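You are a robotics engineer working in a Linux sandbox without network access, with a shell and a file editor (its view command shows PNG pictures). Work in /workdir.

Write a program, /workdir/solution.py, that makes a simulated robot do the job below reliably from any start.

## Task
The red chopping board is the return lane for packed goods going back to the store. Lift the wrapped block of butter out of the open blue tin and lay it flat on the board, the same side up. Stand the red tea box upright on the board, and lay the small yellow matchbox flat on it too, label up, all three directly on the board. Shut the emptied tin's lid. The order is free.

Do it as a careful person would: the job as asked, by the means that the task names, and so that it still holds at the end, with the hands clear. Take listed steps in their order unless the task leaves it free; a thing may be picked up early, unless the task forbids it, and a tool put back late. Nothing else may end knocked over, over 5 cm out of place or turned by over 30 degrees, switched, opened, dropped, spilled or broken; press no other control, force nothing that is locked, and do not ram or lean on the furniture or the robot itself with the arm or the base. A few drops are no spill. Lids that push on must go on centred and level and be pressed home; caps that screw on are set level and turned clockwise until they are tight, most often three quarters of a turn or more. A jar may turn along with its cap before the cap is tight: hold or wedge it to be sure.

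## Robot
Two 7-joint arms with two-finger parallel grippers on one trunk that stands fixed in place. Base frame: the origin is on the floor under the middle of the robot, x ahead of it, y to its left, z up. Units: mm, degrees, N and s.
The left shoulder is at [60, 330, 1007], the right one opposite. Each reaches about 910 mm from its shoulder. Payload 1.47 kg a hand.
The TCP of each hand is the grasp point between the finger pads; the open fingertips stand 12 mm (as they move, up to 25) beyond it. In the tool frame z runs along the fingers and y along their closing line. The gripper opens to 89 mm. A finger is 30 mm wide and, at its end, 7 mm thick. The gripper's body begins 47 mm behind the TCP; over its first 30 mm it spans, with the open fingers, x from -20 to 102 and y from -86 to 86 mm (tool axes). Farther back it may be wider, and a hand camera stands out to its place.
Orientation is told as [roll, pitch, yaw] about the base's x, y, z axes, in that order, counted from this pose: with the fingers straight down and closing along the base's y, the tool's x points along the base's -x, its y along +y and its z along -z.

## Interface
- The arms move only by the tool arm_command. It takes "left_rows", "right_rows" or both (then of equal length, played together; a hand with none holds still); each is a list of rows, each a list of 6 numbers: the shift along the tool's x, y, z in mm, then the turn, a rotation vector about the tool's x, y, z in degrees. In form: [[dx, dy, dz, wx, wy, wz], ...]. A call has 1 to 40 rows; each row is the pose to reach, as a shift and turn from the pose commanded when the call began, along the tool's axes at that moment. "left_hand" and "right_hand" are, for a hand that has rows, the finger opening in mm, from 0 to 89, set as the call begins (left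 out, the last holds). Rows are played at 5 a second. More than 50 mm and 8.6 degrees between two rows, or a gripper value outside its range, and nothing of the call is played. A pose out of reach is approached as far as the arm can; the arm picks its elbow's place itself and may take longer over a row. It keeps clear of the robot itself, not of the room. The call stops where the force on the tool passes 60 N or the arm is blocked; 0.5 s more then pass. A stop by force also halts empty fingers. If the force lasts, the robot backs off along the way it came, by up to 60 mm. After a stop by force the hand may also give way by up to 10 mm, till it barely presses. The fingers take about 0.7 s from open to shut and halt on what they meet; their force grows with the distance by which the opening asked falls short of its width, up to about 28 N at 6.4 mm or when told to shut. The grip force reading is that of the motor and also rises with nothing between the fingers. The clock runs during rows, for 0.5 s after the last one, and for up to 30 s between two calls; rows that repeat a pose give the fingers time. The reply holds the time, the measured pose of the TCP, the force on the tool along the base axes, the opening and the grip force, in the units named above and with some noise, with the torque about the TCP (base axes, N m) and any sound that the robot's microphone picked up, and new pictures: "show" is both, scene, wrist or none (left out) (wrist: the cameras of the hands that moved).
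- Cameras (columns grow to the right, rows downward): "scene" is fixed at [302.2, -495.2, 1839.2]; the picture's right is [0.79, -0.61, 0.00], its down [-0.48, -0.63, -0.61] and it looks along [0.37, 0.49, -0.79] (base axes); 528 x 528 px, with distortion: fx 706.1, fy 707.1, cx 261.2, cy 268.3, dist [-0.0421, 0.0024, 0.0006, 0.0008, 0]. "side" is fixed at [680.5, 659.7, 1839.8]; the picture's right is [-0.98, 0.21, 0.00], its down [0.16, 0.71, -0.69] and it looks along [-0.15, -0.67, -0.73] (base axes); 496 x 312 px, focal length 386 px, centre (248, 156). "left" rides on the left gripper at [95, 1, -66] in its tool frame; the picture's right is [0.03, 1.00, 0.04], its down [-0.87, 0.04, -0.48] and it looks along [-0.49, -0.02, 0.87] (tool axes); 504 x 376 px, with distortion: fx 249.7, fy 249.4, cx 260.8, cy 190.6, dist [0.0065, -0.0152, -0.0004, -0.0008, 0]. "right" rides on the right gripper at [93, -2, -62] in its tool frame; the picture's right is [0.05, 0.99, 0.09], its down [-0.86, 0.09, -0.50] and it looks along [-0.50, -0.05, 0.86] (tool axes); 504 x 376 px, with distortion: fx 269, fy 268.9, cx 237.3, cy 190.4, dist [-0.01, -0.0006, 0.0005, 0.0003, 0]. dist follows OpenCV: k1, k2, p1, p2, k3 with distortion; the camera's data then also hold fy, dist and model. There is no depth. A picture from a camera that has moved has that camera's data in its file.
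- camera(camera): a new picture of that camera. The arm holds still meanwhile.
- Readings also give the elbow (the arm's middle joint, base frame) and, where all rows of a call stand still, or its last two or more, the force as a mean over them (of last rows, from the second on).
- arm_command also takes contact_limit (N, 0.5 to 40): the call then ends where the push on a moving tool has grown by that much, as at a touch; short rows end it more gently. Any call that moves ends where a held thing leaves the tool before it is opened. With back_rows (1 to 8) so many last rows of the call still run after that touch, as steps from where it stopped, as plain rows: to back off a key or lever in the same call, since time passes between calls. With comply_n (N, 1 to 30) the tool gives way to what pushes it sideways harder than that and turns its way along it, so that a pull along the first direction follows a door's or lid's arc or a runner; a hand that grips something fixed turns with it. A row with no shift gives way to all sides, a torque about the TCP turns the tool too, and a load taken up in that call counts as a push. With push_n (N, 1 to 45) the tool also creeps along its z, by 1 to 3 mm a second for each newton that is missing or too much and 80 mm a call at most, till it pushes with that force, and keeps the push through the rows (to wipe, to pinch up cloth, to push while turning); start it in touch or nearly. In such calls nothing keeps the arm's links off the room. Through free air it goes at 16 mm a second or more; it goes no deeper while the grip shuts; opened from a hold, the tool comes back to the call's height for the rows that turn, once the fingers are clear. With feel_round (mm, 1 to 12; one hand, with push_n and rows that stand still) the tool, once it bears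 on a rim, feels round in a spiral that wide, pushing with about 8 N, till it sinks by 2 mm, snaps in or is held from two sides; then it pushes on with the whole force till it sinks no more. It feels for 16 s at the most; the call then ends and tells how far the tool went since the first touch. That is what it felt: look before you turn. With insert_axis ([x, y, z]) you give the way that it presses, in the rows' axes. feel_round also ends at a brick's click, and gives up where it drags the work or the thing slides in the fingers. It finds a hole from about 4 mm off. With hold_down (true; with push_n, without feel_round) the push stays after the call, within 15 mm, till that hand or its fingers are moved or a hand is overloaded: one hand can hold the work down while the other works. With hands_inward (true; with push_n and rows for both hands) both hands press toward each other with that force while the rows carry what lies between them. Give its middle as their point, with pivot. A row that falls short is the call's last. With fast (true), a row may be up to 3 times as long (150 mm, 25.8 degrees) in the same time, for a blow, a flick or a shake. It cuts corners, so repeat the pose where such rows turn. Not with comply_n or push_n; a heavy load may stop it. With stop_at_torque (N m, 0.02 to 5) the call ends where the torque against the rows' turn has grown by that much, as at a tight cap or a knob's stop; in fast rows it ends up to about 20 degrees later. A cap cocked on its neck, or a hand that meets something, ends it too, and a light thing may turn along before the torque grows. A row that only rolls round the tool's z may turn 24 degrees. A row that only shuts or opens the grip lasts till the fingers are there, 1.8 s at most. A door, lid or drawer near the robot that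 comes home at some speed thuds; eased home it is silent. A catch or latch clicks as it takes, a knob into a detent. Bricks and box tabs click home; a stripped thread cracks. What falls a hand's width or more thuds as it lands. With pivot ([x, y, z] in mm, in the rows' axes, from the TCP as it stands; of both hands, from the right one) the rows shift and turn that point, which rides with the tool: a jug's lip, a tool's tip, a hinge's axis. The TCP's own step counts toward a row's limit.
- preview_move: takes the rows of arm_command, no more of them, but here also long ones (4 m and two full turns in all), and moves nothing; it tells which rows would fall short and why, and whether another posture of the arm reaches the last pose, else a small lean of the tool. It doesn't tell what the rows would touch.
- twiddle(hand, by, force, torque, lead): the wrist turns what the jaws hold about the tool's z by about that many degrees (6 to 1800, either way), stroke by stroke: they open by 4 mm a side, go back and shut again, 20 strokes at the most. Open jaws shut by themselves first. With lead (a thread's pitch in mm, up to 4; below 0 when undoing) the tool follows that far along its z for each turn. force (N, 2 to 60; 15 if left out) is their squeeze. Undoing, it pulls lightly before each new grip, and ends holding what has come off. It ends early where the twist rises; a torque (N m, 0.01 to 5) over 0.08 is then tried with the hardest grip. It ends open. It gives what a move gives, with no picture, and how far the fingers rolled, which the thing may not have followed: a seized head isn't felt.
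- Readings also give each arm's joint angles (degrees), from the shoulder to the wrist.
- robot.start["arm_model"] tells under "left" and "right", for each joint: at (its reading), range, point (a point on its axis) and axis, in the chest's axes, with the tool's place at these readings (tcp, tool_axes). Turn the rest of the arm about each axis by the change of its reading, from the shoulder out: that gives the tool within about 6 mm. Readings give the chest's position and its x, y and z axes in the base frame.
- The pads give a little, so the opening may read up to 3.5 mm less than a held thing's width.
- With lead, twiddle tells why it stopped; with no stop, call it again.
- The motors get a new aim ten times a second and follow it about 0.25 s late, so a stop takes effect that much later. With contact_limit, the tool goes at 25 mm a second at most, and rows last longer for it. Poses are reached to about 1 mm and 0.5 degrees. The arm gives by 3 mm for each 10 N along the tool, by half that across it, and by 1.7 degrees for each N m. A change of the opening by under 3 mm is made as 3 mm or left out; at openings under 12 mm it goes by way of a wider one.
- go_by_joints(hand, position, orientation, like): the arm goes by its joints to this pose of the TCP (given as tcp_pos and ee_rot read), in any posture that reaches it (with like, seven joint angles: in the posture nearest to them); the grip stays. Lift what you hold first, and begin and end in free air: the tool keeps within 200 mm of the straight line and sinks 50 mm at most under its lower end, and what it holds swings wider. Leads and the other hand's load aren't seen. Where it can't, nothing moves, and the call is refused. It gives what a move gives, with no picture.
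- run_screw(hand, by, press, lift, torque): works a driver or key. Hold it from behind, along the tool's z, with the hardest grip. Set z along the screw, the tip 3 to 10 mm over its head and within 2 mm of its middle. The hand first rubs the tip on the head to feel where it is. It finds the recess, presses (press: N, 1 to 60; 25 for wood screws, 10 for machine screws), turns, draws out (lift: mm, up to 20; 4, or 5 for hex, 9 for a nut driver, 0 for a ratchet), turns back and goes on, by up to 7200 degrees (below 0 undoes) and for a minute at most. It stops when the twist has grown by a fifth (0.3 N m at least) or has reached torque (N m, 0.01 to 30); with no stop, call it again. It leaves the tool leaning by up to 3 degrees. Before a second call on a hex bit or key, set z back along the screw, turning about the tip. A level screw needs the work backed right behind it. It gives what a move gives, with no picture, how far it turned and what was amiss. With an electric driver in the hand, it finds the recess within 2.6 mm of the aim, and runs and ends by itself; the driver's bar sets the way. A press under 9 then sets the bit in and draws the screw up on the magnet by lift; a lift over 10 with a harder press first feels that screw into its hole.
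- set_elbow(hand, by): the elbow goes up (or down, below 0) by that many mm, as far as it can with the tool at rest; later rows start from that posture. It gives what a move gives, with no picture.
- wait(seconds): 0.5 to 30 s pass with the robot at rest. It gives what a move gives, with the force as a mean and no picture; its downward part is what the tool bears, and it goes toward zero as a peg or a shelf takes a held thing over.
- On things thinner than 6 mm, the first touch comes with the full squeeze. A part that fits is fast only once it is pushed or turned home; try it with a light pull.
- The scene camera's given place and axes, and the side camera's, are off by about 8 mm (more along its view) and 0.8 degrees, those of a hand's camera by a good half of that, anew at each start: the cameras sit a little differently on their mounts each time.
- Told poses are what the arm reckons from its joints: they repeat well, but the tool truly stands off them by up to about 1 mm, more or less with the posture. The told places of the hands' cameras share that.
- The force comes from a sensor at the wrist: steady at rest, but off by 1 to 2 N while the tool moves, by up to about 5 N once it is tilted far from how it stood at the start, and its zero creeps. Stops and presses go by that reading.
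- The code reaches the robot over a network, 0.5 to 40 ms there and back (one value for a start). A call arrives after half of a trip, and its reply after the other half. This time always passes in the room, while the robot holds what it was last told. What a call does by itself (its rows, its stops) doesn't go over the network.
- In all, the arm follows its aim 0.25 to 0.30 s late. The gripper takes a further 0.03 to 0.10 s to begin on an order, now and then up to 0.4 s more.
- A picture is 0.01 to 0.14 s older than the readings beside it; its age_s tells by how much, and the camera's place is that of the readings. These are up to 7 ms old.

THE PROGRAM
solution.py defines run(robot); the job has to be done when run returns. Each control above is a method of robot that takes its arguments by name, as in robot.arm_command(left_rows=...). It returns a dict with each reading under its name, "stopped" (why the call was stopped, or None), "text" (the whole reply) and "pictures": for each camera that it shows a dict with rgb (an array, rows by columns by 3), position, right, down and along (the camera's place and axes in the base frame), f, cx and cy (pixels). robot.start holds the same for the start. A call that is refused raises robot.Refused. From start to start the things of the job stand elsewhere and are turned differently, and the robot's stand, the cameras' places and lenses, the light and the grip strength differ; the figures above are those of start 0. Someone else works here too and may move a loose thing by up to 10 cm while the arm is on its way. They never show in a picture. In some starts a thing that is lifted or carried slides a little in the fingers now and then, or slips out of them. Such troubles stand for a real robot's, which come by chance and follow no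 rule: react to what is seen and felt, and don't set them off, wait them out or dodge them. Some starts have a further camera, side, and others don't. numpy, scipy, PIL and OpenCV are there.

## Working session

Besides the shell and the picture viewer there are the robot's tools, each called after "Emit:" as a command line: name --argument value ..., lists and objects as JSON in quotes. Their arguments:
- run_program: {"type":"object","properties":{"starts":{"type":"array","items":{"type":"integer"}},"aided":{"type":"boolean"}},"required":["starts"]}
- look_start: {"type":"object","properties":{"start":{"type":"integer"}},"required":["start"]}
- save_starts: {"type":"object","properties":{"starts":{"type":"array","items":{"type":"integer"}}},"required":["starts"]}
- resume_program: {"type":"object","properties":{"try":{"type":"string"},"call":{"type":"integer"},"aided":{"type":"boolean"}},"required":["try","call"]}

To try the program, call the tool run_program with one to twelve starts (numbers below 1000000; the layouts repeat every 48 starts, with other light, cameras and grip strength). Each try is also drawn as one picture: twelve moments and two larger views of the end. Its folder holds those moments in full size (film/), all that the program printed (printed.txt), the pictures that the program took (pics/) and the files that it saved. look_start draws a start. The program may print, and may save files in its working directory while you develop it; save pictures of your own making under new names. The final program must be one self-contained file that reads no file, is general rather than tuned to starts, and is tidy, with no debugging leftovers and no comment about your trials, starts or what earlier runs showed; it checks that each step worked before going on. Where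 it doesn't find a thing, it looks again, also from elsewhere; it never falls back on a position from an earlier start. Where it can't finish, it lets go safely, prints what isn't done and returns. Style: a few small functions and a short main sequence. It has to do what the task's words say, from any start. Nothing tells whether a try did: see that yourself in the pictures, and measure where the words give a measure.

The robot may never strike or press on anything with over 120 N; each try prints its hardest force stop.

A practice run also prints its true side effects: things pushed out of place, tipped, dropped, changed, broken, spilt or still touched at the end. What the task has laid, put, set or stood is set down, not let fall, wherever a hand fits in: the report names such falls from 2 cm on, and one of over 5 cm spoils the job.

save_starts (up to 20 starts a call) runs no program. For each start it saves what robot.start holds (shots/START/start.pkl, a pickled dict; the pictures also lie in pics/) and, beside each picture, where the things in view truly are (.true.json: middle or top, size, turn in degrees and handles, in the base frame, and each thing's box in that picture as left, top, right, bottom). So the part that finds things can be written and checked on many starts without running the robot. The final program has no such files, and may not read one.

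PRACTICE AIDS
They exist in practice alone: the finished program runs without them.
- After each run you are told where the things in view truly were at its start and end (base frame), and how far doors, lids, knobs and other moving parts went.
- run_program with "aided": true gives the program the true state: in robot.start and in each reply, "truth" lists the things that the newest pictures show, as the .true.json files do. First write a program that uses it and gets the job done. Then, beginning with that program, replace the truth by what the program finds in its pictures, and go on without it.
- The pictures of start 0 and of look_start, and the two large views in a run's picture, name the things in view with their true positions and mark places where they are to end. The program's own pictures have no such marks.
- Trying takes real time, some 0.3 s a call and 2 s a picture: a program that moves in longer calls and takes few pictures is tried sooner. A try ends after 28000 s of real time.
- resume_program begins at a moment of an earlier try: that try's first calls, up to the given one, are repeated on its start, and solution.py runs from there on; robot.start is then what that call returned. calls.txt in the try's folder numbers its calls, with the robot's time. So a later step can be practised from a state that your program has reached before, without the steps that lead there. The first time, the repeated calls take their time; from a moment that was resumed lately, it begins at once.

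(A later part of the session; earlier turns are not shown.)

View /workdir/dev/m0.png

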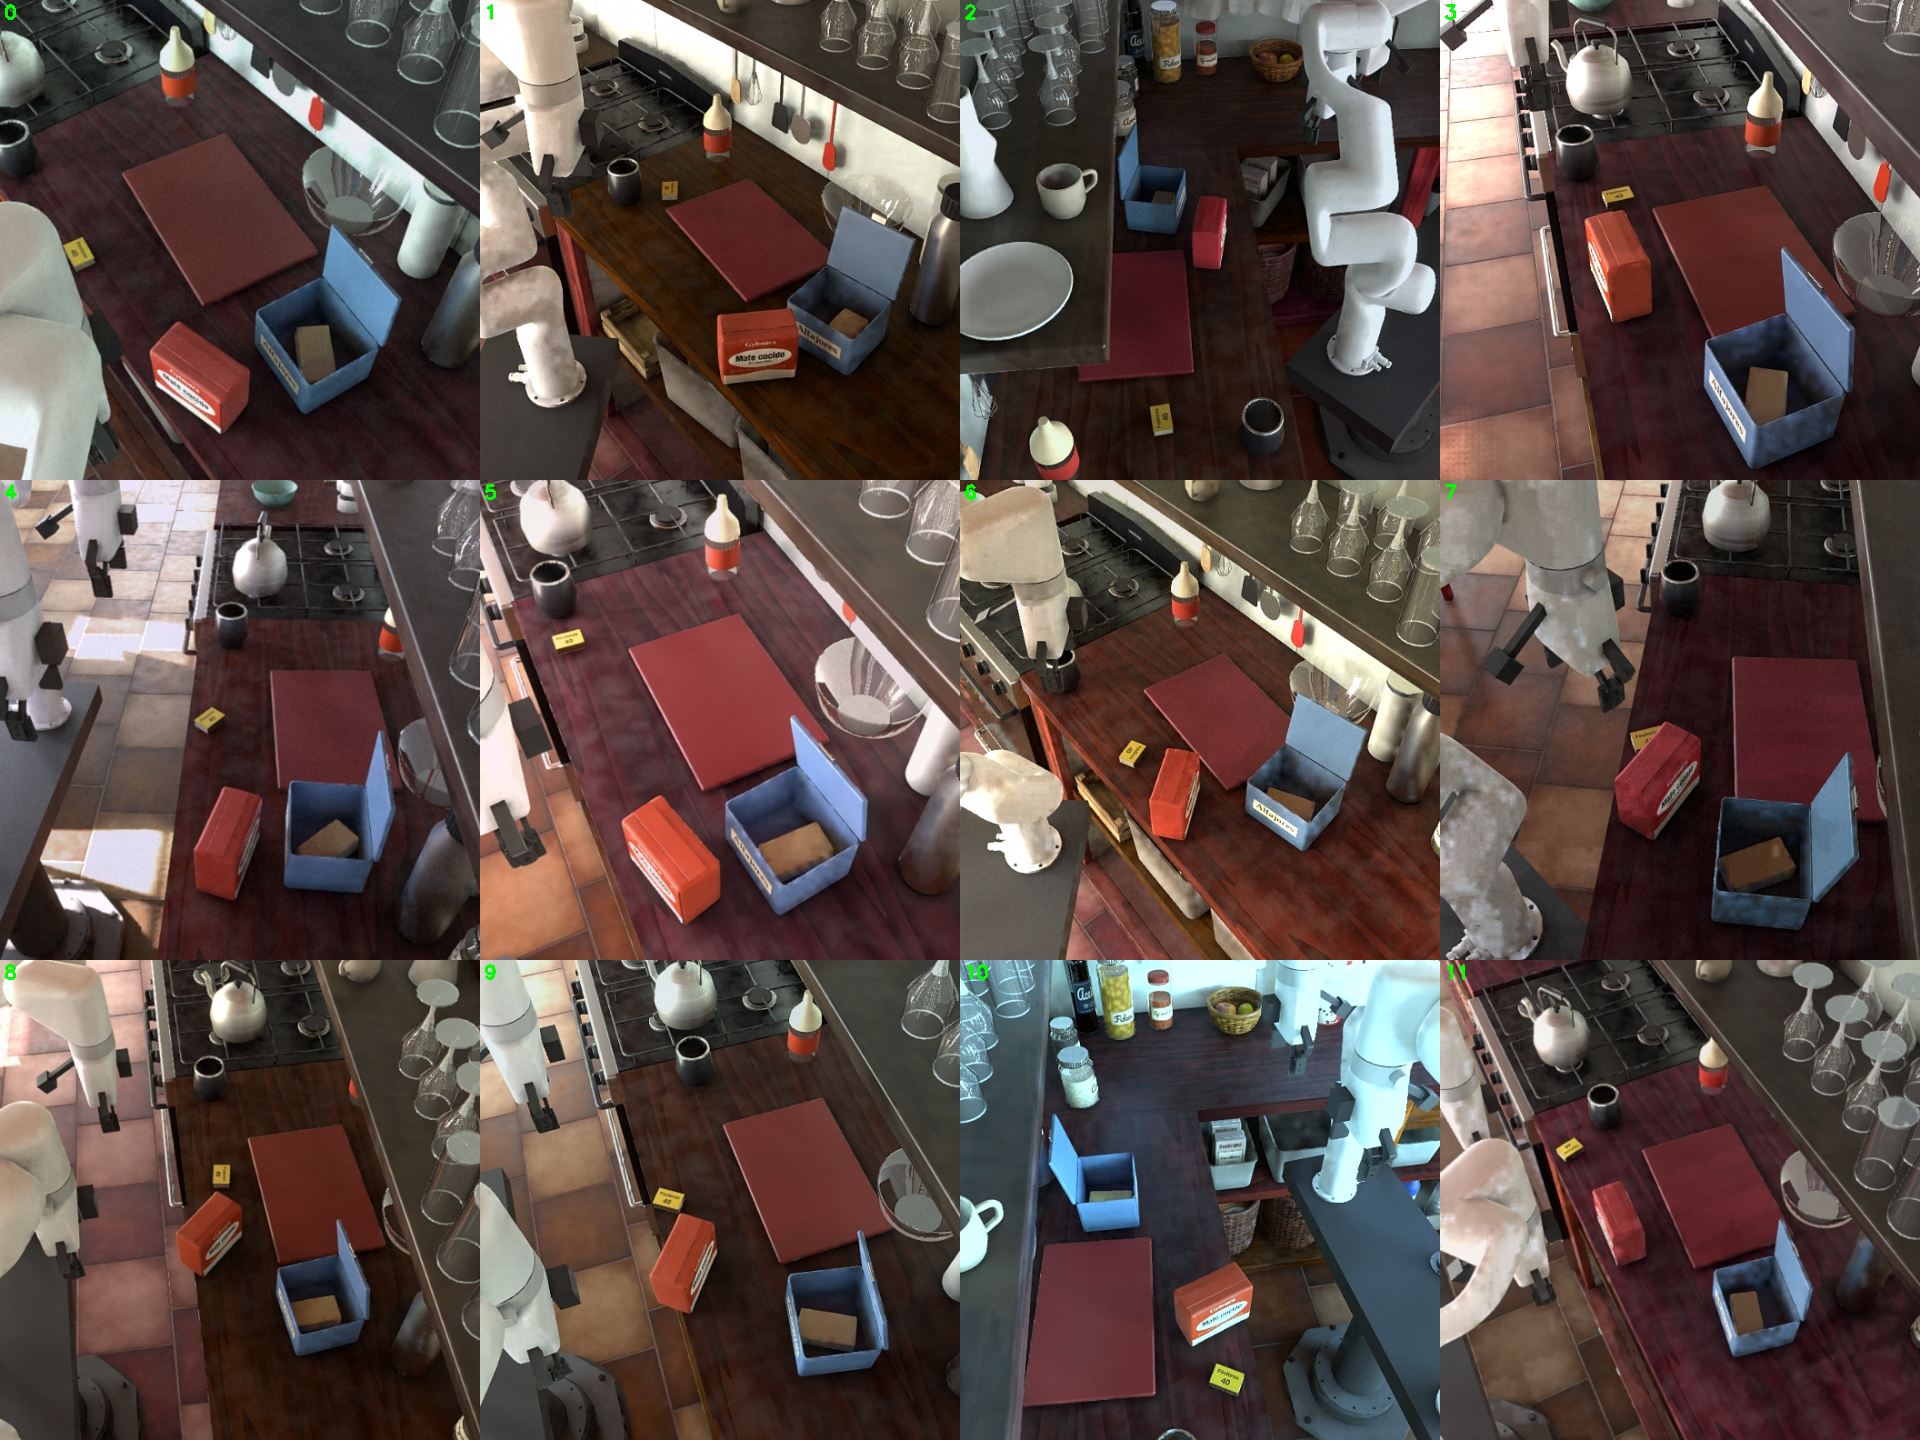

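View /workdir/dev/m1.png

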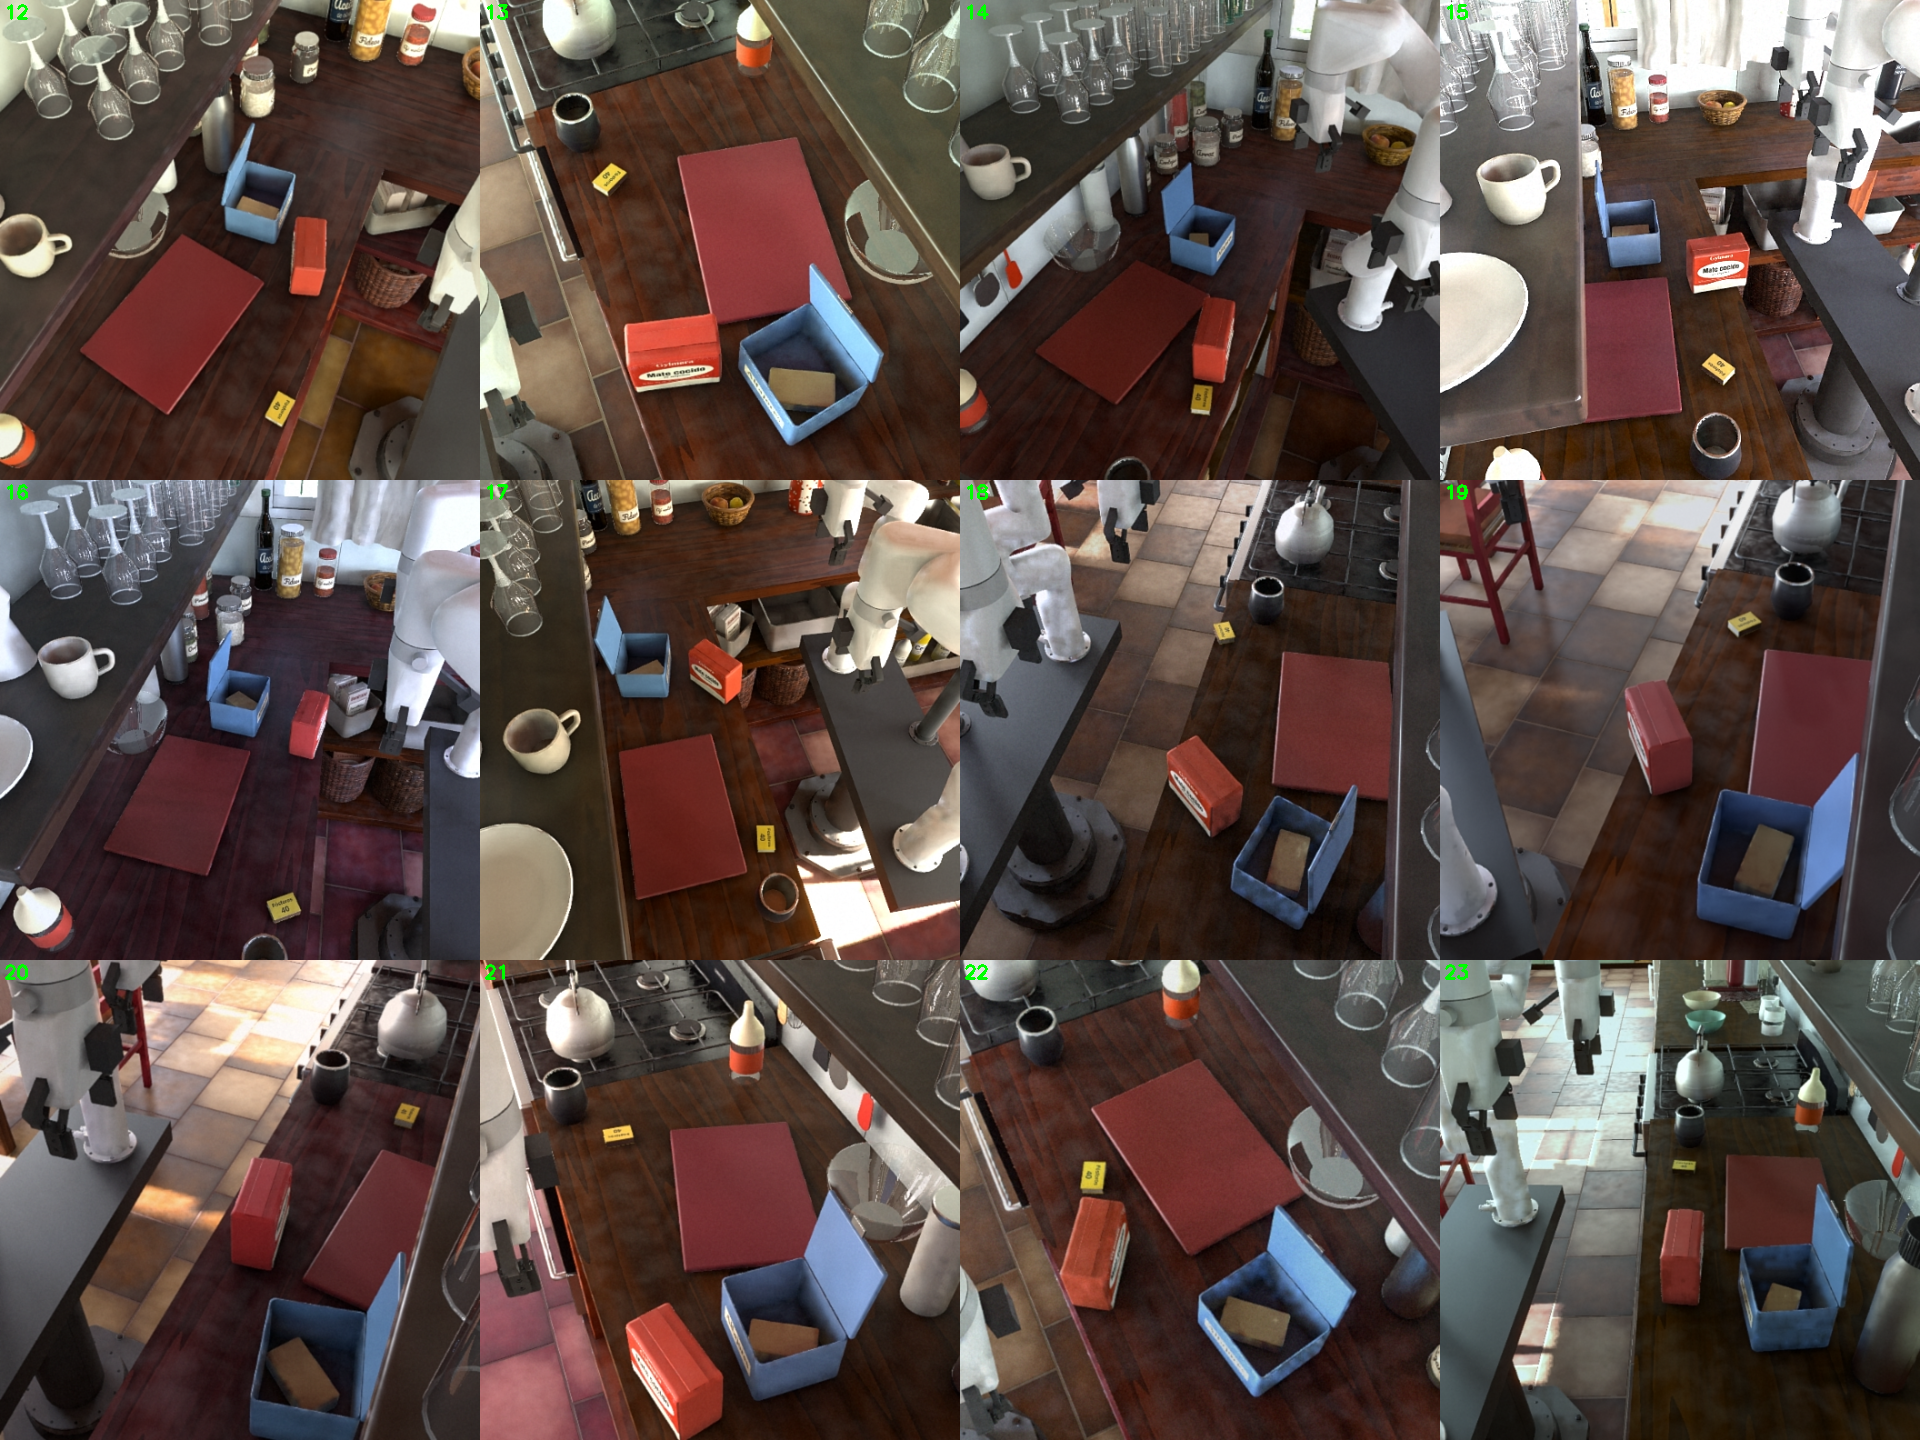

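View /workdir/dev/m2.png

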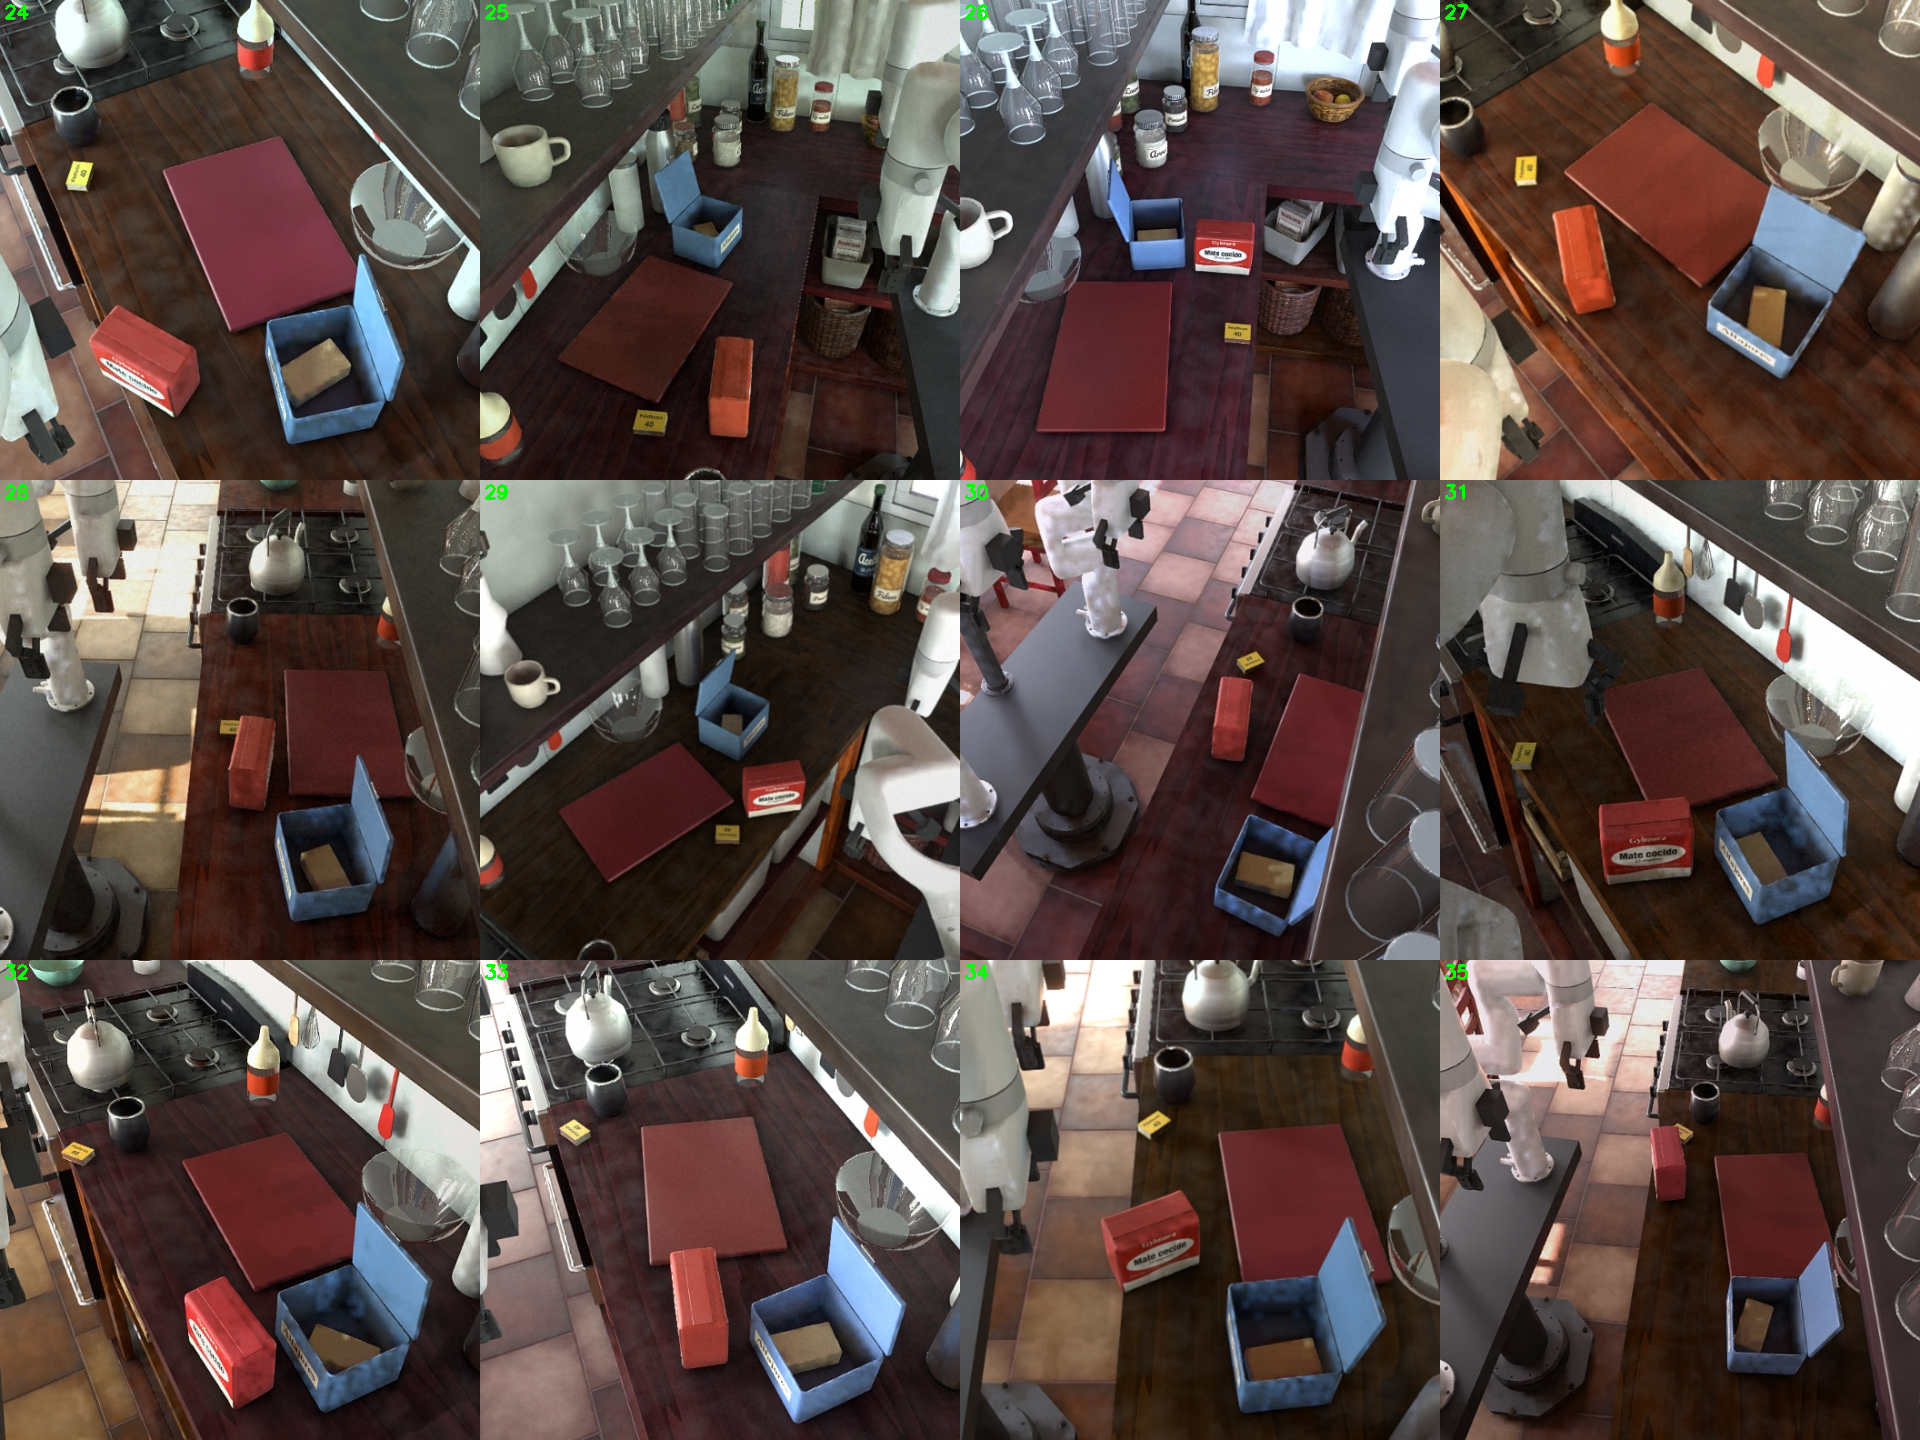

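```bash
cd /workdir; cat > dev/truth.py <<'E'
import json,glob,pickle,numpy as np
def load(s): return pickle.load(open(f'/workdir/shots/{s}/start.pkl','rb'))
def truth(s):
    th={}
    for f in glob.glob(f'/workdir/shots/{s}/pics/*.true.json'):
        for t in json.load(open(f))['things']: th[t['name']]=t
    return th
E
cd dev; python3 - <<'E'
from truth import *
for s in range(36):
    th=truth(s)
    if not th: continue
    L=th['pantry tin lid']; a=np.array(L['axis']); a/=np.linalg.norm(a); n=np.array([a[1],-a[0],0]); c=np.array(L['pivot'])-65*n
    b=np.array(th['butter']['centre'])-c
    ya=np.degrees(np.arctan2(n[1],n[0]))
    ry=(th['butter']['yaw']-ya+90)%180-90
    d=lambda p,y: int(np.hypot(p[0]-60,p[1]-y))
    print(s,'tin',c[:2].round(),'yaw %.0f'%ya,'butter in tin (back,left) %.0f %.0f relyaw %.0f'%(b@n,b@a,ry),'lid',L['now'], 'dist L/R',*[(k[:3],d(th[k]['centre'],330),d(th[k]['centre'],-330)) for k in ['butter','tea box','matchbox','chopping board']])
print(truth(5)['pantry tin'])
E
cat > /workdir/solution.py <<'E'
import numpy as np, pickle, cv2
from scipy.spatial.transform import Rotation as Rot
R0=np.diag([-1.,1,-1])
def rpy(R): return Rot.from_matrix(R@R0).as_euler('xyz',degrees=True).tolist()
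def ori(r,p,y): return Rot.from_euler('xyz',[r,p,y],degrees=True).as_matrix()@R0
def run(robot):
    out=[]
    # right camera looks along +y
    z=np.array([0,np.cos(np.radians(30)),np.sin(np.radians(30))]); x=np.array([0,-z[2],z[1]]); R=np.c_[x,np.cross(z,x),z]
    p=np.array([350,-90,1290])-R@np.array([93,-2,-62])
    r=robot.go_by_joints(hand='left',position=[350,130,1220],orientation=[0,0,0]); print(r['text'])
    r=robot.go_by_joints(hand='right',position=p.tolist(),orientation=rpy(R)); print(r['text'])
    for yaw,ws in [(0,[89]),(90,[89,70,55,0]),(180,[55])]:
        r=robot.go_by_joints(hand='left',position=[350,130,1220],orientation=[0,0,yaw])
        for w in ws:
            r=robot.arm_command(left_rows=[[0]*6]*5,left_hand=w)
            c=robot.camera(camera='right'); s=robot.camera(camera='left')
            out.append((yaw,w,r,c,s))
    print(r['text']); print(c.keys(), c['text'])
    print(robot.preview_move(left_rows=[[900,0,0,0,0,0]]))
    pickle.dump(out,open('hand.pkl','wb'))
E
```

```text
0 tin [ 697. -191.] yaw -6 butter in tin (back,left) -0 -10 relyaw 62 lid 88.6 dist L/R ('but', 828, 648) ('tea', 652, 499) ('mat', 450, 702) ('cho', 718, 849)
1 tin [630. 373.] yaw 54 butter in tin (back,left) -3 -16 relyaw 1 lid 103.7 dist L/R ('but', 581, 903) ('tea', 425, 747) ('mat', 508, 1151) ('cho', 503, 1060)
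2 tin [652. 406.] yaw 33 butter in tin (back,left) -13 1 relyaw 89 lid 87.3 dist L/R ('but', 585, 932) ('tea', 404, 841) ('mat', 518, 1166) ('cho', 517, 1074)
3 tin [ 688. -311.] yaw 7 butter in tin (back,left) -6 -5 relyaw 56 lid 79.6 dist L/R ('but', 897, 622) ('tea', 597, 566) ('mat', 538, 760) ('cho', 785, 776)
4 tin [ 755. -132.] yaw 1 butter in tin (back,left) 5 -7 relyaw 43 lid 88.6 dist L/R ('but', 842, 725) ('tea', 730, 559) ('mat', 485, 680) ('cho', 731, 883)
5 tin [ 658. -225.] yaw 2 butter in tin (back,left) 5 -13 relyaw -7 lid 78.1 dist L/R ('but', 828, 611) ('tea', 667, 461) ('mat', 469, 837) ('cho', 707, 798)
6 tin [627. 338.] yaw 51 butter in tin (back,left) -16 2 relyaw -72 lid 99.1 dist L/R ('but', 555, 860) ('tea', 330, 738) ('mat', 265, 833) ('cho', 504, 1019)
8 tin [ 694. -165.] yaw 3 butter in tin (back,left) -8 -5 relyaw -3 lid 81.3 dist L/R ('but', 801, 646) ('tea', 538, 580) ('mat', 519, 750) ('cho', 732, 852)
9 tin [ 714. -237.] yaw -12 butter in tin (back,left) -5 -4 relyaw -18 lid 77.0 dist L/R ('but', 863, 655) ('tea', 590, 528) ('mat', 507, 644) ('cho', 782, 855)
10 tin [ 698. -279.] yaw -7 butter in tin (back,left) -1 14 relyaw -7 lid 100.2 dist L/R ('but', 871, 641) ('tea', 545, 633) ('mat', 507, 729) ('cho', 784, 788)
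11 tin [ 734. -235.] yaw -12 butter in tin (back,left) -16 -7 relyaw 82 lid 87.4 dist L/R ('but', 869, 663) ('tea', 577, 647) ('mat', 502, 849) ('cho', 797, 862)
12 tin [ 711. -114.] yaw 9 butter in tin (back,left) 2 17 relyaw -5 lid 80.8 dist L/R ('but', 777, 690) ('tea', 597, 569) ('mat', 388, 734) ('cho', 689, 877)
13 tin [ 677. -259.] yaw 7 butter in tin (back,left) -5 -16 relyaw -36 lid 81.3 dist L/R ('but', 862, 616) ('tea', 666, 484) ('mat', 480, 735) ('cho', 748, 778)
14 tin [ 471. -545.] yaw -42 butter in tin (back,left) 7 14 relyaw -65 lid 93.0 dist L/R ('but', 968, 474) ('tea', 728, 505) ('mat', 703, 593) ('cho', 950, 658)
15 tin [ 662. -190.] yaw -3 butter in tin (back,left) 6 -22 relyaw -2 lid 91.8 dist L/R ('but', 813, 618) ('tea', 546, 522) ('mat', 492, 743) ('cho', 707, 810)
16 tin [ 730. -173.] yaw -1 butter in tin (back,left) -5 -14 relyaw -28 lid 81.9 dist L/R ('but', 842, 680) ('tea', 656, 508) ('mat', 422, 790) ('cho', 737, 857)
17 tin [ 711. -215.] yaw -9 butter in tin (back,left) -3 16 relyaw 34 lid 97.3 dist L/R ('but', 837, 663) ('tea', 670, 493) ('mat', 415, 753) ('cho', 616, 798)
18 tin [ 732. -220.] yaw -18 butter in tin (back,left) -0 11 relyaw -76 lid 79.9 dist L/R ('but', 864, 685) ('tea', 678, 545) ('mat', 439, 790) ('cho', 749, 858)
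19 tin [ 478. -560.] yaw -38 butter in tin (back,left) 12 17 relyaw 80 lid 103.7 dist L/R ('but', 986, 491) ('tea', 740, 376) ('mat', 768, 713) ('cho', 959, 665)
20 tin [ 648. -237.] yaw 5 butter in tin (back,left) -8 7 relyaw -50 lid 97.6 dist L/R ('but', 806, 588) ('tea', 556, 571) ('mat', 666, 994) ('cho', 740, 815)
21 tin [ 670. -141.] yaw -0 butter in tin (back,left) 1 -12 relyaw -29 lid 99.5 dist L/R ('but', 778, 636) ('tea', 667, 474) ('mat', 492, 877) ('cho', 686, 845)
22 tin [ 697. -155.] yaw 12 butter in tin (back,left) -2 12 relyaw -53 lid 88.8 dist L/R ('but', 790, 660) ('tea', 531, 585) ('mat', 507, 736) ('cho', 694, 866)
23 tin [ 710. -161.] yaw 6 butter in tin (back,left) -8 -13 relyaw 61 lid 85.0 dist L/R ('but', 818, 662) ('tea', 624, 540) ('mat', 473, 788) ('cho', 709, 854)
24 tin [ 683. -228.] yaw -22 butter in tin (back,left) -4 17 relyaw 21 lid 85.0 dist L/R ('but', 826, 636) ('tea', 587, 493) ('mat', 507, 841) ('cho', 765, 821)
25 tin [ 706. -289.] yaw -20 butter in tin (back,left) 0 -1 relyaw -43 lid 104.3 dist L/R ('but', 895, 647) ('tea', 549, 729) ('mat', 674, 876) ('cho', 803, 794)
26 tin [ 709. -227.] yaw 6 butter in tin (back,left) 1 -1 relyaw 1 lid 102.5 dist L/R ('but', 856, 657) ('tea', 701, 508) ('mat', 543, 582) ('cho', 764, 827)
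27 tin [ 690. -121.] yaw 14 butter in tin (back,left) 0 -0 relyaw 25 lid 102.7 dist L/R ('but', 774, 663) ('tea', 499, 659) ('mat', 506, 884) ('cho', 707, 862)
28 tin [ 688. -245.] yaw 12 butter in tin (back,left) 8 -15 relyaw -78 lid 85.0 dist L/R ('but', 868, 643) ('tea', 629, 576) ('mat', 519, 615) ('cho', 727, 816)
29 tin [ 771. -228.] yaw -1 butter in tin (back,left) -3 15 relyaw -58 lid 80.7 dist L/R ('but', 892, 717) ('tea', 660, 566) ('mat', 618, 670) ('cho', 799, 871)
30 tin [ 755. -279.] yaw -2 butter in tin (back,left) 1 10 relyaw 11 lid 96.5 dist L/R ('but', 918, 698) ('tea', 614, 619) ('mat', 504, 734) ('cho', 782, 827)
31 tin [ 381. -647.] yaw -56 butter in tin (back,left) -19 5 relyaw 89 lid 79.7 dist L/R ('but', 1009, 433) ('tea', 839, 324) ('mat', 700, 510) ('cho', 987, 616)
32 tin [684. -90.] yaw 5 butter in tin (back,left) -1 -16 relyaw -52 lid 85.0 dist L/R ('but', 761, 662) ('tea', 605, 548) ('mat', 386, 911) ('cho', 667, 876)
33 tin [ 734. -148.] yaw 10 butter in tin (back,left) -4 14 relyaw -10 lid 85.0 dist L/R ('but', 813, 695) ('tea', 650, 600) ('mat', 408, 884) ('cho', 621, 848)
34 tin [ 666. -168.] yaw 1 butter in tin (back,left) 3 -20 relyaw 4 lid 98.3 dist L/R ('but', 799, 625) ('tea', 535, 556) ('mat', 450, 803) ('cho', 722, 827)
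35 tin [ 754. -141.] yaw 7 butter in tin (back,left) -16 7 relyaw 71 lid 97.7 dist L/R ('but', 822, 703) ('tea', 453, 705) ('mat', 446, 837) ('cho', 720, 858)
{'name': 'pantry tin', 'centre': [658.0, -224.0, 942.0], 'size': [150.0, 130.0, 100.0], 'yaw': -88.0, 'tilt': 0, 'foot_top_z': [892.0, 992.0], 'box': [35, 211, 142, 278]}
```

Emit:
run_program --starts '[0]' --aided true

```text
start 0: the program crashed; ended at 1 s after 2 calls; force stops 0; side effects: none; picture: runs/003_start0/film.png
truly, at the start (base frame, mm): butter middle [696.0, -201.0, 924.0], turned 56.0 degrees; chopping board middle [757.0, 155.0, 908.0], turned 172.0 degrees; tea box middle [519.0, -134.0, 962.0], turned 106.0 degrees; matchbox middle [497.0, 220.0, 910.0], turned -96.0 degrees; pantry tin lid middle [763.0, -198.0, 1069.0], turned to 88.6 degrees (shut 0.0, open 105.0); matchbox tray middle [497.0, 220.0, 907.0], slid to 0.0 (shut 0.0, open 38.0)
truly, at the end (base frame, mm): butter middle [696.0, -201.0, 924.0], turned 56.0 degrees; chopping board middle [757.0, 155.0, 908.0], turned 172.0 degrees; tea box middle [519.0, -134.0, 962.0], turned 106.0 degrees; matchbox middle [497.0, 220.0, 910.0], turned -96.0 degrees; pantry tin lid middle [763.0, -198.0, 1069.0], turned to 88.6 degrees (shut 0.0, open 105.0); matchbox tray middle [497.0, 220.0, 907.0], slid to 0.0 (shut 0.0, open 38.0)
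truly, parts that move: pantry tin lid turns from 0 (shut) to 105 (open) degrees: 88.6 at the start, 88.6 to 88.6 on the way, 88.6 at the end; matchbox tray slides from 0 (shut) to 38 (open) mm: 0 at the start, 0 to 0 on the way, 0 at the end
time_s: 0.9
left_tcp_pos: [350.8, 130.5, 1219.6]
left_ee_rot: [-0.1, 0.1, -0.1]
left_ft_force: [0.3, 0.3, 0.3]
left_wrist_torque: [-0.04, 0.03, 0.01]
left_grip_width: 88.8
left_gripper_force: 0.1
left_joint angles: [42.1, -16.8, -5.7, 91.6, -1.6, 105.2, -143.8]
left_elbow: [37.9, 356.8, 1302.9]
right_tcp_pos: [329.6, -210.9, 1252.8]
right_ee_rot: [0.0, -0.2, 0.0]
right_ft_force: [0.0, 0.2, 0.0]
right_wrist_torque: [-0.03, -0.01, 0.0]
right_grip_width: 88.8
right_gripper_force: 0.0
right_joint angles: [72.3, -28.9, -27.3, 90.3, -14.3, 115.0, -138.2]
right_elbow: [52.0, -433.0, 1286.0]
chest position: [0.2, -0.1, 1007.0]
chest axes: [[1.0, 0.0, -0.0001], [0.0, 1.0, 0.0], [0.0001, 0.0, 1.0]]
Traceback (most recent call last):
  File "solution.py", line 12, in run
    r=robot.go_by_joints(hand='right',position=p.tolist(),orientation=rpy(R)); print(r['text'])
Refused: it found no way there; nothing moved
```

```bash
cd /workdir; python3 - <<'E'
import re
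s=open('solution.py').read()
s=s.replace("z=np.array([0,np.cos(np.radians(30)),np.sin(np.radians(30))]); x=np.array([0,-z[2],z[1]])","z=np.array([0,np.cos(np.radians(30)),-np.sin(np.radians(30))]); x=np.array([0,z[2],-z[1]])")
s=s.replace("p=np.array([350,-90,1290])","p=np.array([350,-100,1270])")
open('solution.py','w').write(s)
E
cd dev; python3 - <<'E'
from truth import *
from scipy.spatial.transform import Rotation as Rot
np.set_printoptions(precision=3,suppress=True)
for s in (0,7,19):
  d=load(s)
  for h in ('left','right'):
    m=d['arm_model'][h]
    P=np.array(m['point']);A=np.array(m['axis']);t=np.array(m['tcp']);T=np.array(m['tool_axes']).T
    for i in range(6,-1,-1):
        R=Rot.from_rotvec(A[i]/np.linalg.norm(A[i])*np.radians(-m['at'][i])).as_matrix()
        P[i+1:]=(P[i+1:]-P[i])@R.T+P[i];A[i+1:]=A[i+1:]@R.T;t=R@(t-P[i])+P[i];T=R@T
    print(s,h,P.round(1).tolist(),A.round(2).tolist(),t,T.round(2).tolist())
E
```

```text
0 left [[60.0, 330.0, 0.0], [60.0, 330.0, 0.0], [60.0, 330.0, 293.0], [112.5, 330.1, 293.0], [35.0, 330.0, 635.5], [35.0, 330.0, 635.5], [-41.0, 329.9, 732.6]] [[0.0, 0.0, -1.0], [-0.0, 1.0, 0.0], [-0.0, -0.0, -1.0], [-0.0, 1.0, 0.0], [-0.0, 0.0, -1.0], [-0.0, 1.0, 0.0], [-0.0, 0.0, -1.0]] [-40.955 329.93  882.371] [[-1.0, 0.0, 0.0], [-0.0, -1.0, -0.0], [0.0, -0.0, 1.0]]
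0 right [[60.0, -330.0, 0.0], [60.0, -330.0, 0.0], [59.9, -330.0, 293.0], [112.5, -330.0, 293.0], [35.0, -330.0, 635.5], [35.0, -330.0, 635.5], [-41.1, -330.0, 732.5]] [[0.0, 0.0, 1.0], [0.0, 1.0, 0.0], [-0.0, -0.0, 1.0], [0.0, 1.0, 0.0], [-0.0, -0.0, 1.0], [0.0, 1.0, 0.0], [-0.0, -0.0, 1.0]] [ -41.144 -330.047  882.303] [[-1.0, -0.0, -0.0], [0.0, -1.0, -0.0], [-0.0, -0.0, 1.0]]
7 left [[60.0, 330.0, 0.0], [60.0, 330.0, 0.0], [60.0, 330.0, 293.0], [112.4, 330.0, 293.0], [34.9, 330.0, 635.6], [34.9, 330.0, 635.6], [-41.0, 330.0, 732.6]] [[0.0, 0.0, -1.0], [-0.0, 1.0, 0.0], [0.0, -0.0, -1.0], [-0.0, 1.0, -0.0], [0.0, -0.0, -1.0], [-0.0, 1.0, -0.0], [0.0, -0.0, -1.0]] [-41.059 329.966 882.388] [[-1.0, 0.0, -0.0], [-0.0, -1.0, 0.0], [-0.0, 0.0, 1.0]]
7 right [[60.0, -330.0, 0.0], [60.0, -330.0, 0.0], [60.0, -330.1, 293.0], [112.5, -330.0, 293.0], [34.9, -330.0, 635.6], [34.9, -330.0, 635.6], [-41.0, -330.0, 732.7]] [[0.0, 0.0, 1.0], [-0.0, 1.0, 0.0], [-0.0, -0.0, 1.0], [-0.0, 1.0, 0.0], [-0.0, -0.0, 1.0], [-0.0, 1.0, 0.0], [-0.0, -0.0, 1.0]] [ -40.993 -329.954  882.503] [[-1.0, -0.0, -0.0], [0.0, -1.0, -0.0], [-0.0, -0.0, 1.0]]
19 left [[60.0, 330.0, 0.0], [60.0, 330.0, 0.0], [60.0, 330.0, 293.0], [112.5, 330.0, 293.0], [35.0, 330.0, 635.6], [35.0, 330.0, 635.6], [-40.9, 330.0, 732.6]] [[0.0, 0.0, -1.0], [-0.0, 1.0, 0.0], [-0.0, -0.0, -1.0], [-0.0, 1.0, -0.0], [-0.0, 0.0, -1.0], [-0.0, 1.0, 0.0], [-0.0, 0.0, -1.0]] [-40.985 329.95  882.42 ] [[-1.0, -0.0, 0.0], [0.0, -1.0, -0.0], [0.0, -0.0, 1.0]]
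19 right [[60.0, -330.0, 0.0], [60.0, -330.0, 0.0], [59.9, -330.0, 293.0], [112.4, -330.0, 293.0], [34.9, -330.0, 635.5], [34.9, -330.0, 635.5], [-41.1, -330.0, 732.5]] [[0.0, 0.0, 1.0], [0.0, 1.0, 0.0], [-0.0, 0.0, 1.0], [-0.0, 1.0, 0.0], [-0.0, 0.0, 1.0], [0.0, 1.0, 0.0], [-0.0, -0.0, 1.0]] [ -41.191 -329.969  882.303] [[-1.0, 0.0, -0.0], [-0.0, -1.0, -0.0], [-0.0, -0.0, 1.0]]
```

Emit:
run_program --starts '[0]' --aided true

```text
start 0: the program ran to its end; ended at 22 s after 24 calls; force stops 0; side effects: none; picture: runs/004_start0/film.png
truly, at the start (base frame, mm): butter middle [696.0, -201.0, 924.0], turned 56.0 degrees; chopping board middle [757.0, 155.0, 908.0], turned 172.0 degrees; tea box middle [519.0, -134.0, 962.0], turned 106.0 degrees; matchbox middle [497.0, 220.0, 910.0], turned -96.0 degrees; pantry tin lid middle [763.0, -198.0, 1069.0], turned to 88.6 degrees (shut 0.0, open 105.0); matchbox tray middle [497.0, 220.0, 907.0], slid to 0.0 (shut 0.0, open 38.0)
truly, at the end (base frame, mm): butter middle [696.0, -201.0, 924.0], turned 56.0 degrees; chopping board middle [757.0, 155.0, 908.0], turned 172.0 degrees; tea box middle [519.0, -134.0, 962.0], turned 106.0 degrees; matchbox middle [497.0, 220.0, 910.0], turned -96.0 degrees; pantry tin lid middle [763.0, -198.0, 1069.0], turned to 88.6 degrees (shut 0.0, open 105.0); matchbox tray middle [497.0, 220.0, 907.0], slid to 0.0 (shut 0.0, open 38.0)
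truly, parts that move: pantry tin lid turns from 0 (shut) to 105 (open) degrees: 88.6 at the start, 88.6 to 88.6 on the way, 88.6 at the end; matchbox tray slides from 0 (shut) to 38 (open) mm: 0 at the start, 0 to 0 on the way, 0 at the end
force: [-1.2, -3.1, 0.9]
right_wrist_torque: [0.13, -0.13, -0.16]
right_grip_width: 88.8
right_gripper_force: 0.1
right_joint angles: [25.2, -27.1, 0.1, 108.6, 55.1, 72.9, 110.9]
right_elbow: [-18.9, -367.0, 1292.0]
chest position: [0.1, -0.1, 1007.0]
chest axes: [[1.0, 0.0, 0.0], [0.0, 1.0, 0.0], [0.0, 0.0, 1.0]]
time_s: 22.1
left_tcp_pos: [349.9, 130.0, 1219.8]
left_ee_rot: [0.0, 0.0, -179.9]
left_ft_force: [-0.1, 0.1, 0.5]
left_mean force: [-0.07, 0.25, 0.49]
left_wrist_torque: [-0.02, -0.02, 0.0]
left_grip_width: 55.2
left_gripper_force: 0.1
left_joint angles: [-51.6, -38.2, 47.3, 89.4, 30.2, 115.3, 2.8]
left_elbow: [-4.9, 186.1, 1258.9]
right_tcp_pos: [348.1, 0.3, 1319.5]
right_ee_rot: [0.1, -60.2, 89.8]
right_ft_force: [-1.2, -2.9, 0.8]
right_mean force: [-1.25, -2.82, 0.77]
right_wrist_torque: [0.13, -0.1, -0.15]
right_grip_width: 88.8
right_gripper_force: 0.0
right_joint angles: [25.2, -27.2, 0.1, 108.7, 55.1, 72.9, 110.9]
right_elbow: [-18.9, -367.0, 1292.0]
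left joints allow a turn about the tool's z of: [200.0, -200.0]
chest position: [0.1, -0.1, 1007.0]
chest axes: [[1.0, 0.0, 0.0], [0.0, 1.0, 0.0], [0.0, 0.0, 1.0]]
dict_keys(['stopped', 'text', 'taken', 'truth', 'pictures']) taken
{'stopped': None, 'text': 'left hand would fall short: row 1 (row 1: the arm is stretched; short by 696.0 mm and 0.0 degrees; no clear posture reaches the last pose from here)', 'left hand would fall short': 'row 1 (row 1: the arm is stretched; short by 696.0 mm and 0.0 degrees; no clear posture reaches the last pose from here)', 'truth': [{'name': 'butter', 'centre': [696.0, -201.0, 924.0], 'size': [100.0, 55.0, 36.0], 'yaw': 56.0, 'tilt': 0, 'foot_top_z': [906.0, 942.0]}, {'name': 'chopping board', 'centre': [757.0, 155.0, 908.0], 'size': [240.0, 360.0, 12.0], 'yaw': 172.0, 'tilt': 0, 'foot_top_z': [902.0, 914.0]}, {'name': 'tea box', 'centre': [519.0, -134.0, 962.0], 'size': [140.0, 70.0, 120.0], 'yaw': 106.0, 'tilt': 0, 'foot_top_z': [902.0, 1022.0]}, {'name': 'matchbox', 'centre': [497.0, 220.0, 910.0], 'size': [55.0, 38.0, 16.0], 'yaw': -96.0, 'tilt': 0, 'foot_top_z': [902.0, 918.0]}, {'name': 'pantry tin lid', 'centre': [763.0, -198.0, 1069.0], 'handles': [[761.0, -198.0, 1142.0]], 'moves': 'turns', 'axis': [0.11, 0.99, 0.0], 'pivot': [762.0, -198.0, 1004.0], 'now': 88.6, 'shut_open': [0.0, 105.0]}, {'name': 'matchbox tray', 'centre': [497.0, 220.0, 907.0], 'moves': 'slides', 'axis': [-0.11, -0.99, 0.0], 'now': 0.0, 'shut_open': [0.0, 38.0]}], 'pictures': {}}
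```

```bash
cd /workdir; ls runs/004_start0 runs/004_start0/film; cat > dev/cam.py <<'E'
import numpy as np, cv2
from scipy.spatial.transform import Rotation as Rot
R0=np.diag([-1.,1,-1])
def ori(r,p,y): return Rot.from_euler('xyz',[r,p,y],degrees=True).as_matrix()@R0
def proj(c,P):
    P=np.asarray(P,float); M=np.array([c['right'],c['down'],c['along']]); q=(P-c['position'])@M.T
    x,y=q[...,0]/q[...,2],q[...,1]/q[...,2]
    k1,k2,p1,p2,k3=c.get('dist',[0]*5); r=x*x+y*y; g=1+k1*r+k2*r*r+k3*r**3
    return np.stack([c['f']*(x*g+2*p1*x*y+p2*(r+2*x*x))+c['cx'],c.get('fy',c['f'])*(y*g+p1*(r+2*y*y)+2*p2*x*y)+c['cy']],-1)
def ortho(c,o,u,v,ur,vr,s=4,grid=20,gamma=0.6):
    U,V=np.meshgrid(np.arange(ur[0],ur[1],1/s),np.arange(vr[0],vr[1],1/s))
    px=proj(c,o+U[...,None]*u+V[...,None]*v).astype(np.float32)
    im=cv2.remap(np.ascontiguousarray(c['rgb'][...,::-1]),px[...,0],px[...,1],cv2.INTER_CUBIC)
    im=(255*(im/255.)**gamma).astype(np.uint8)
    if grid:
      ov=im.copy()
      for a in range(int(np.ceil(ur[0]/grid))*grid,ur[1],grid):
        x=int((a-ur[0])*s); cv2.line(ov,(x,0),(x,im.shape[0]),(0,255,0),1); cv2.putText(im,str(a),(x+1,12),0,0.4,(0,255,255),1)
      for a in range(int(np.ceil(vr[0]/grid))*grid,vr[1],grid):
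        y=int((a-vr[0])*s); cv2.line(ov,(0,y),(im.shape[1],y),(0,255,0),1); cv2.putText(im,str(a),(0,y-2),0,0.4,(0,255,255),1)
      im=cv2.addWeighted(im,.75,ov,.25,0)
    return im
E
cd dev; python3 - <<'E'
from cam import *
import pickle
out=pickle.load(open('../runs/004_start0/hand.pkl','rb'))
ims=[]
for yaw,w,r,c,s in out:
    R=ori(*r['left_ee_rot']);p=np.array(r['left_tcp_pos']);c=c['pictures']['right']
    u=R[:,0] if yaw%180==0 else R[:,1]
    ims.append(ortho(c,p,u,R[:,2],(-100,120) ,(-170,40),s=3))
cv2.imwrite('a.png',np.vstack([np.hstack(ims[:3]),np.hstack(ims[3:])]))
E
```

```text
runs/004_start0:
calls.txt
film
film.png
hand.pkl
pics
printed.txt
solution.py

runs/004_start0/film:
00_0s.png
01_0s.png
02_6s.png
03_6s.png
04_6s.png
05_12s.png
06_12s.png
07_18s.png
08_18s.png
09_18s.png
10_22s.png
11_22s.png
```

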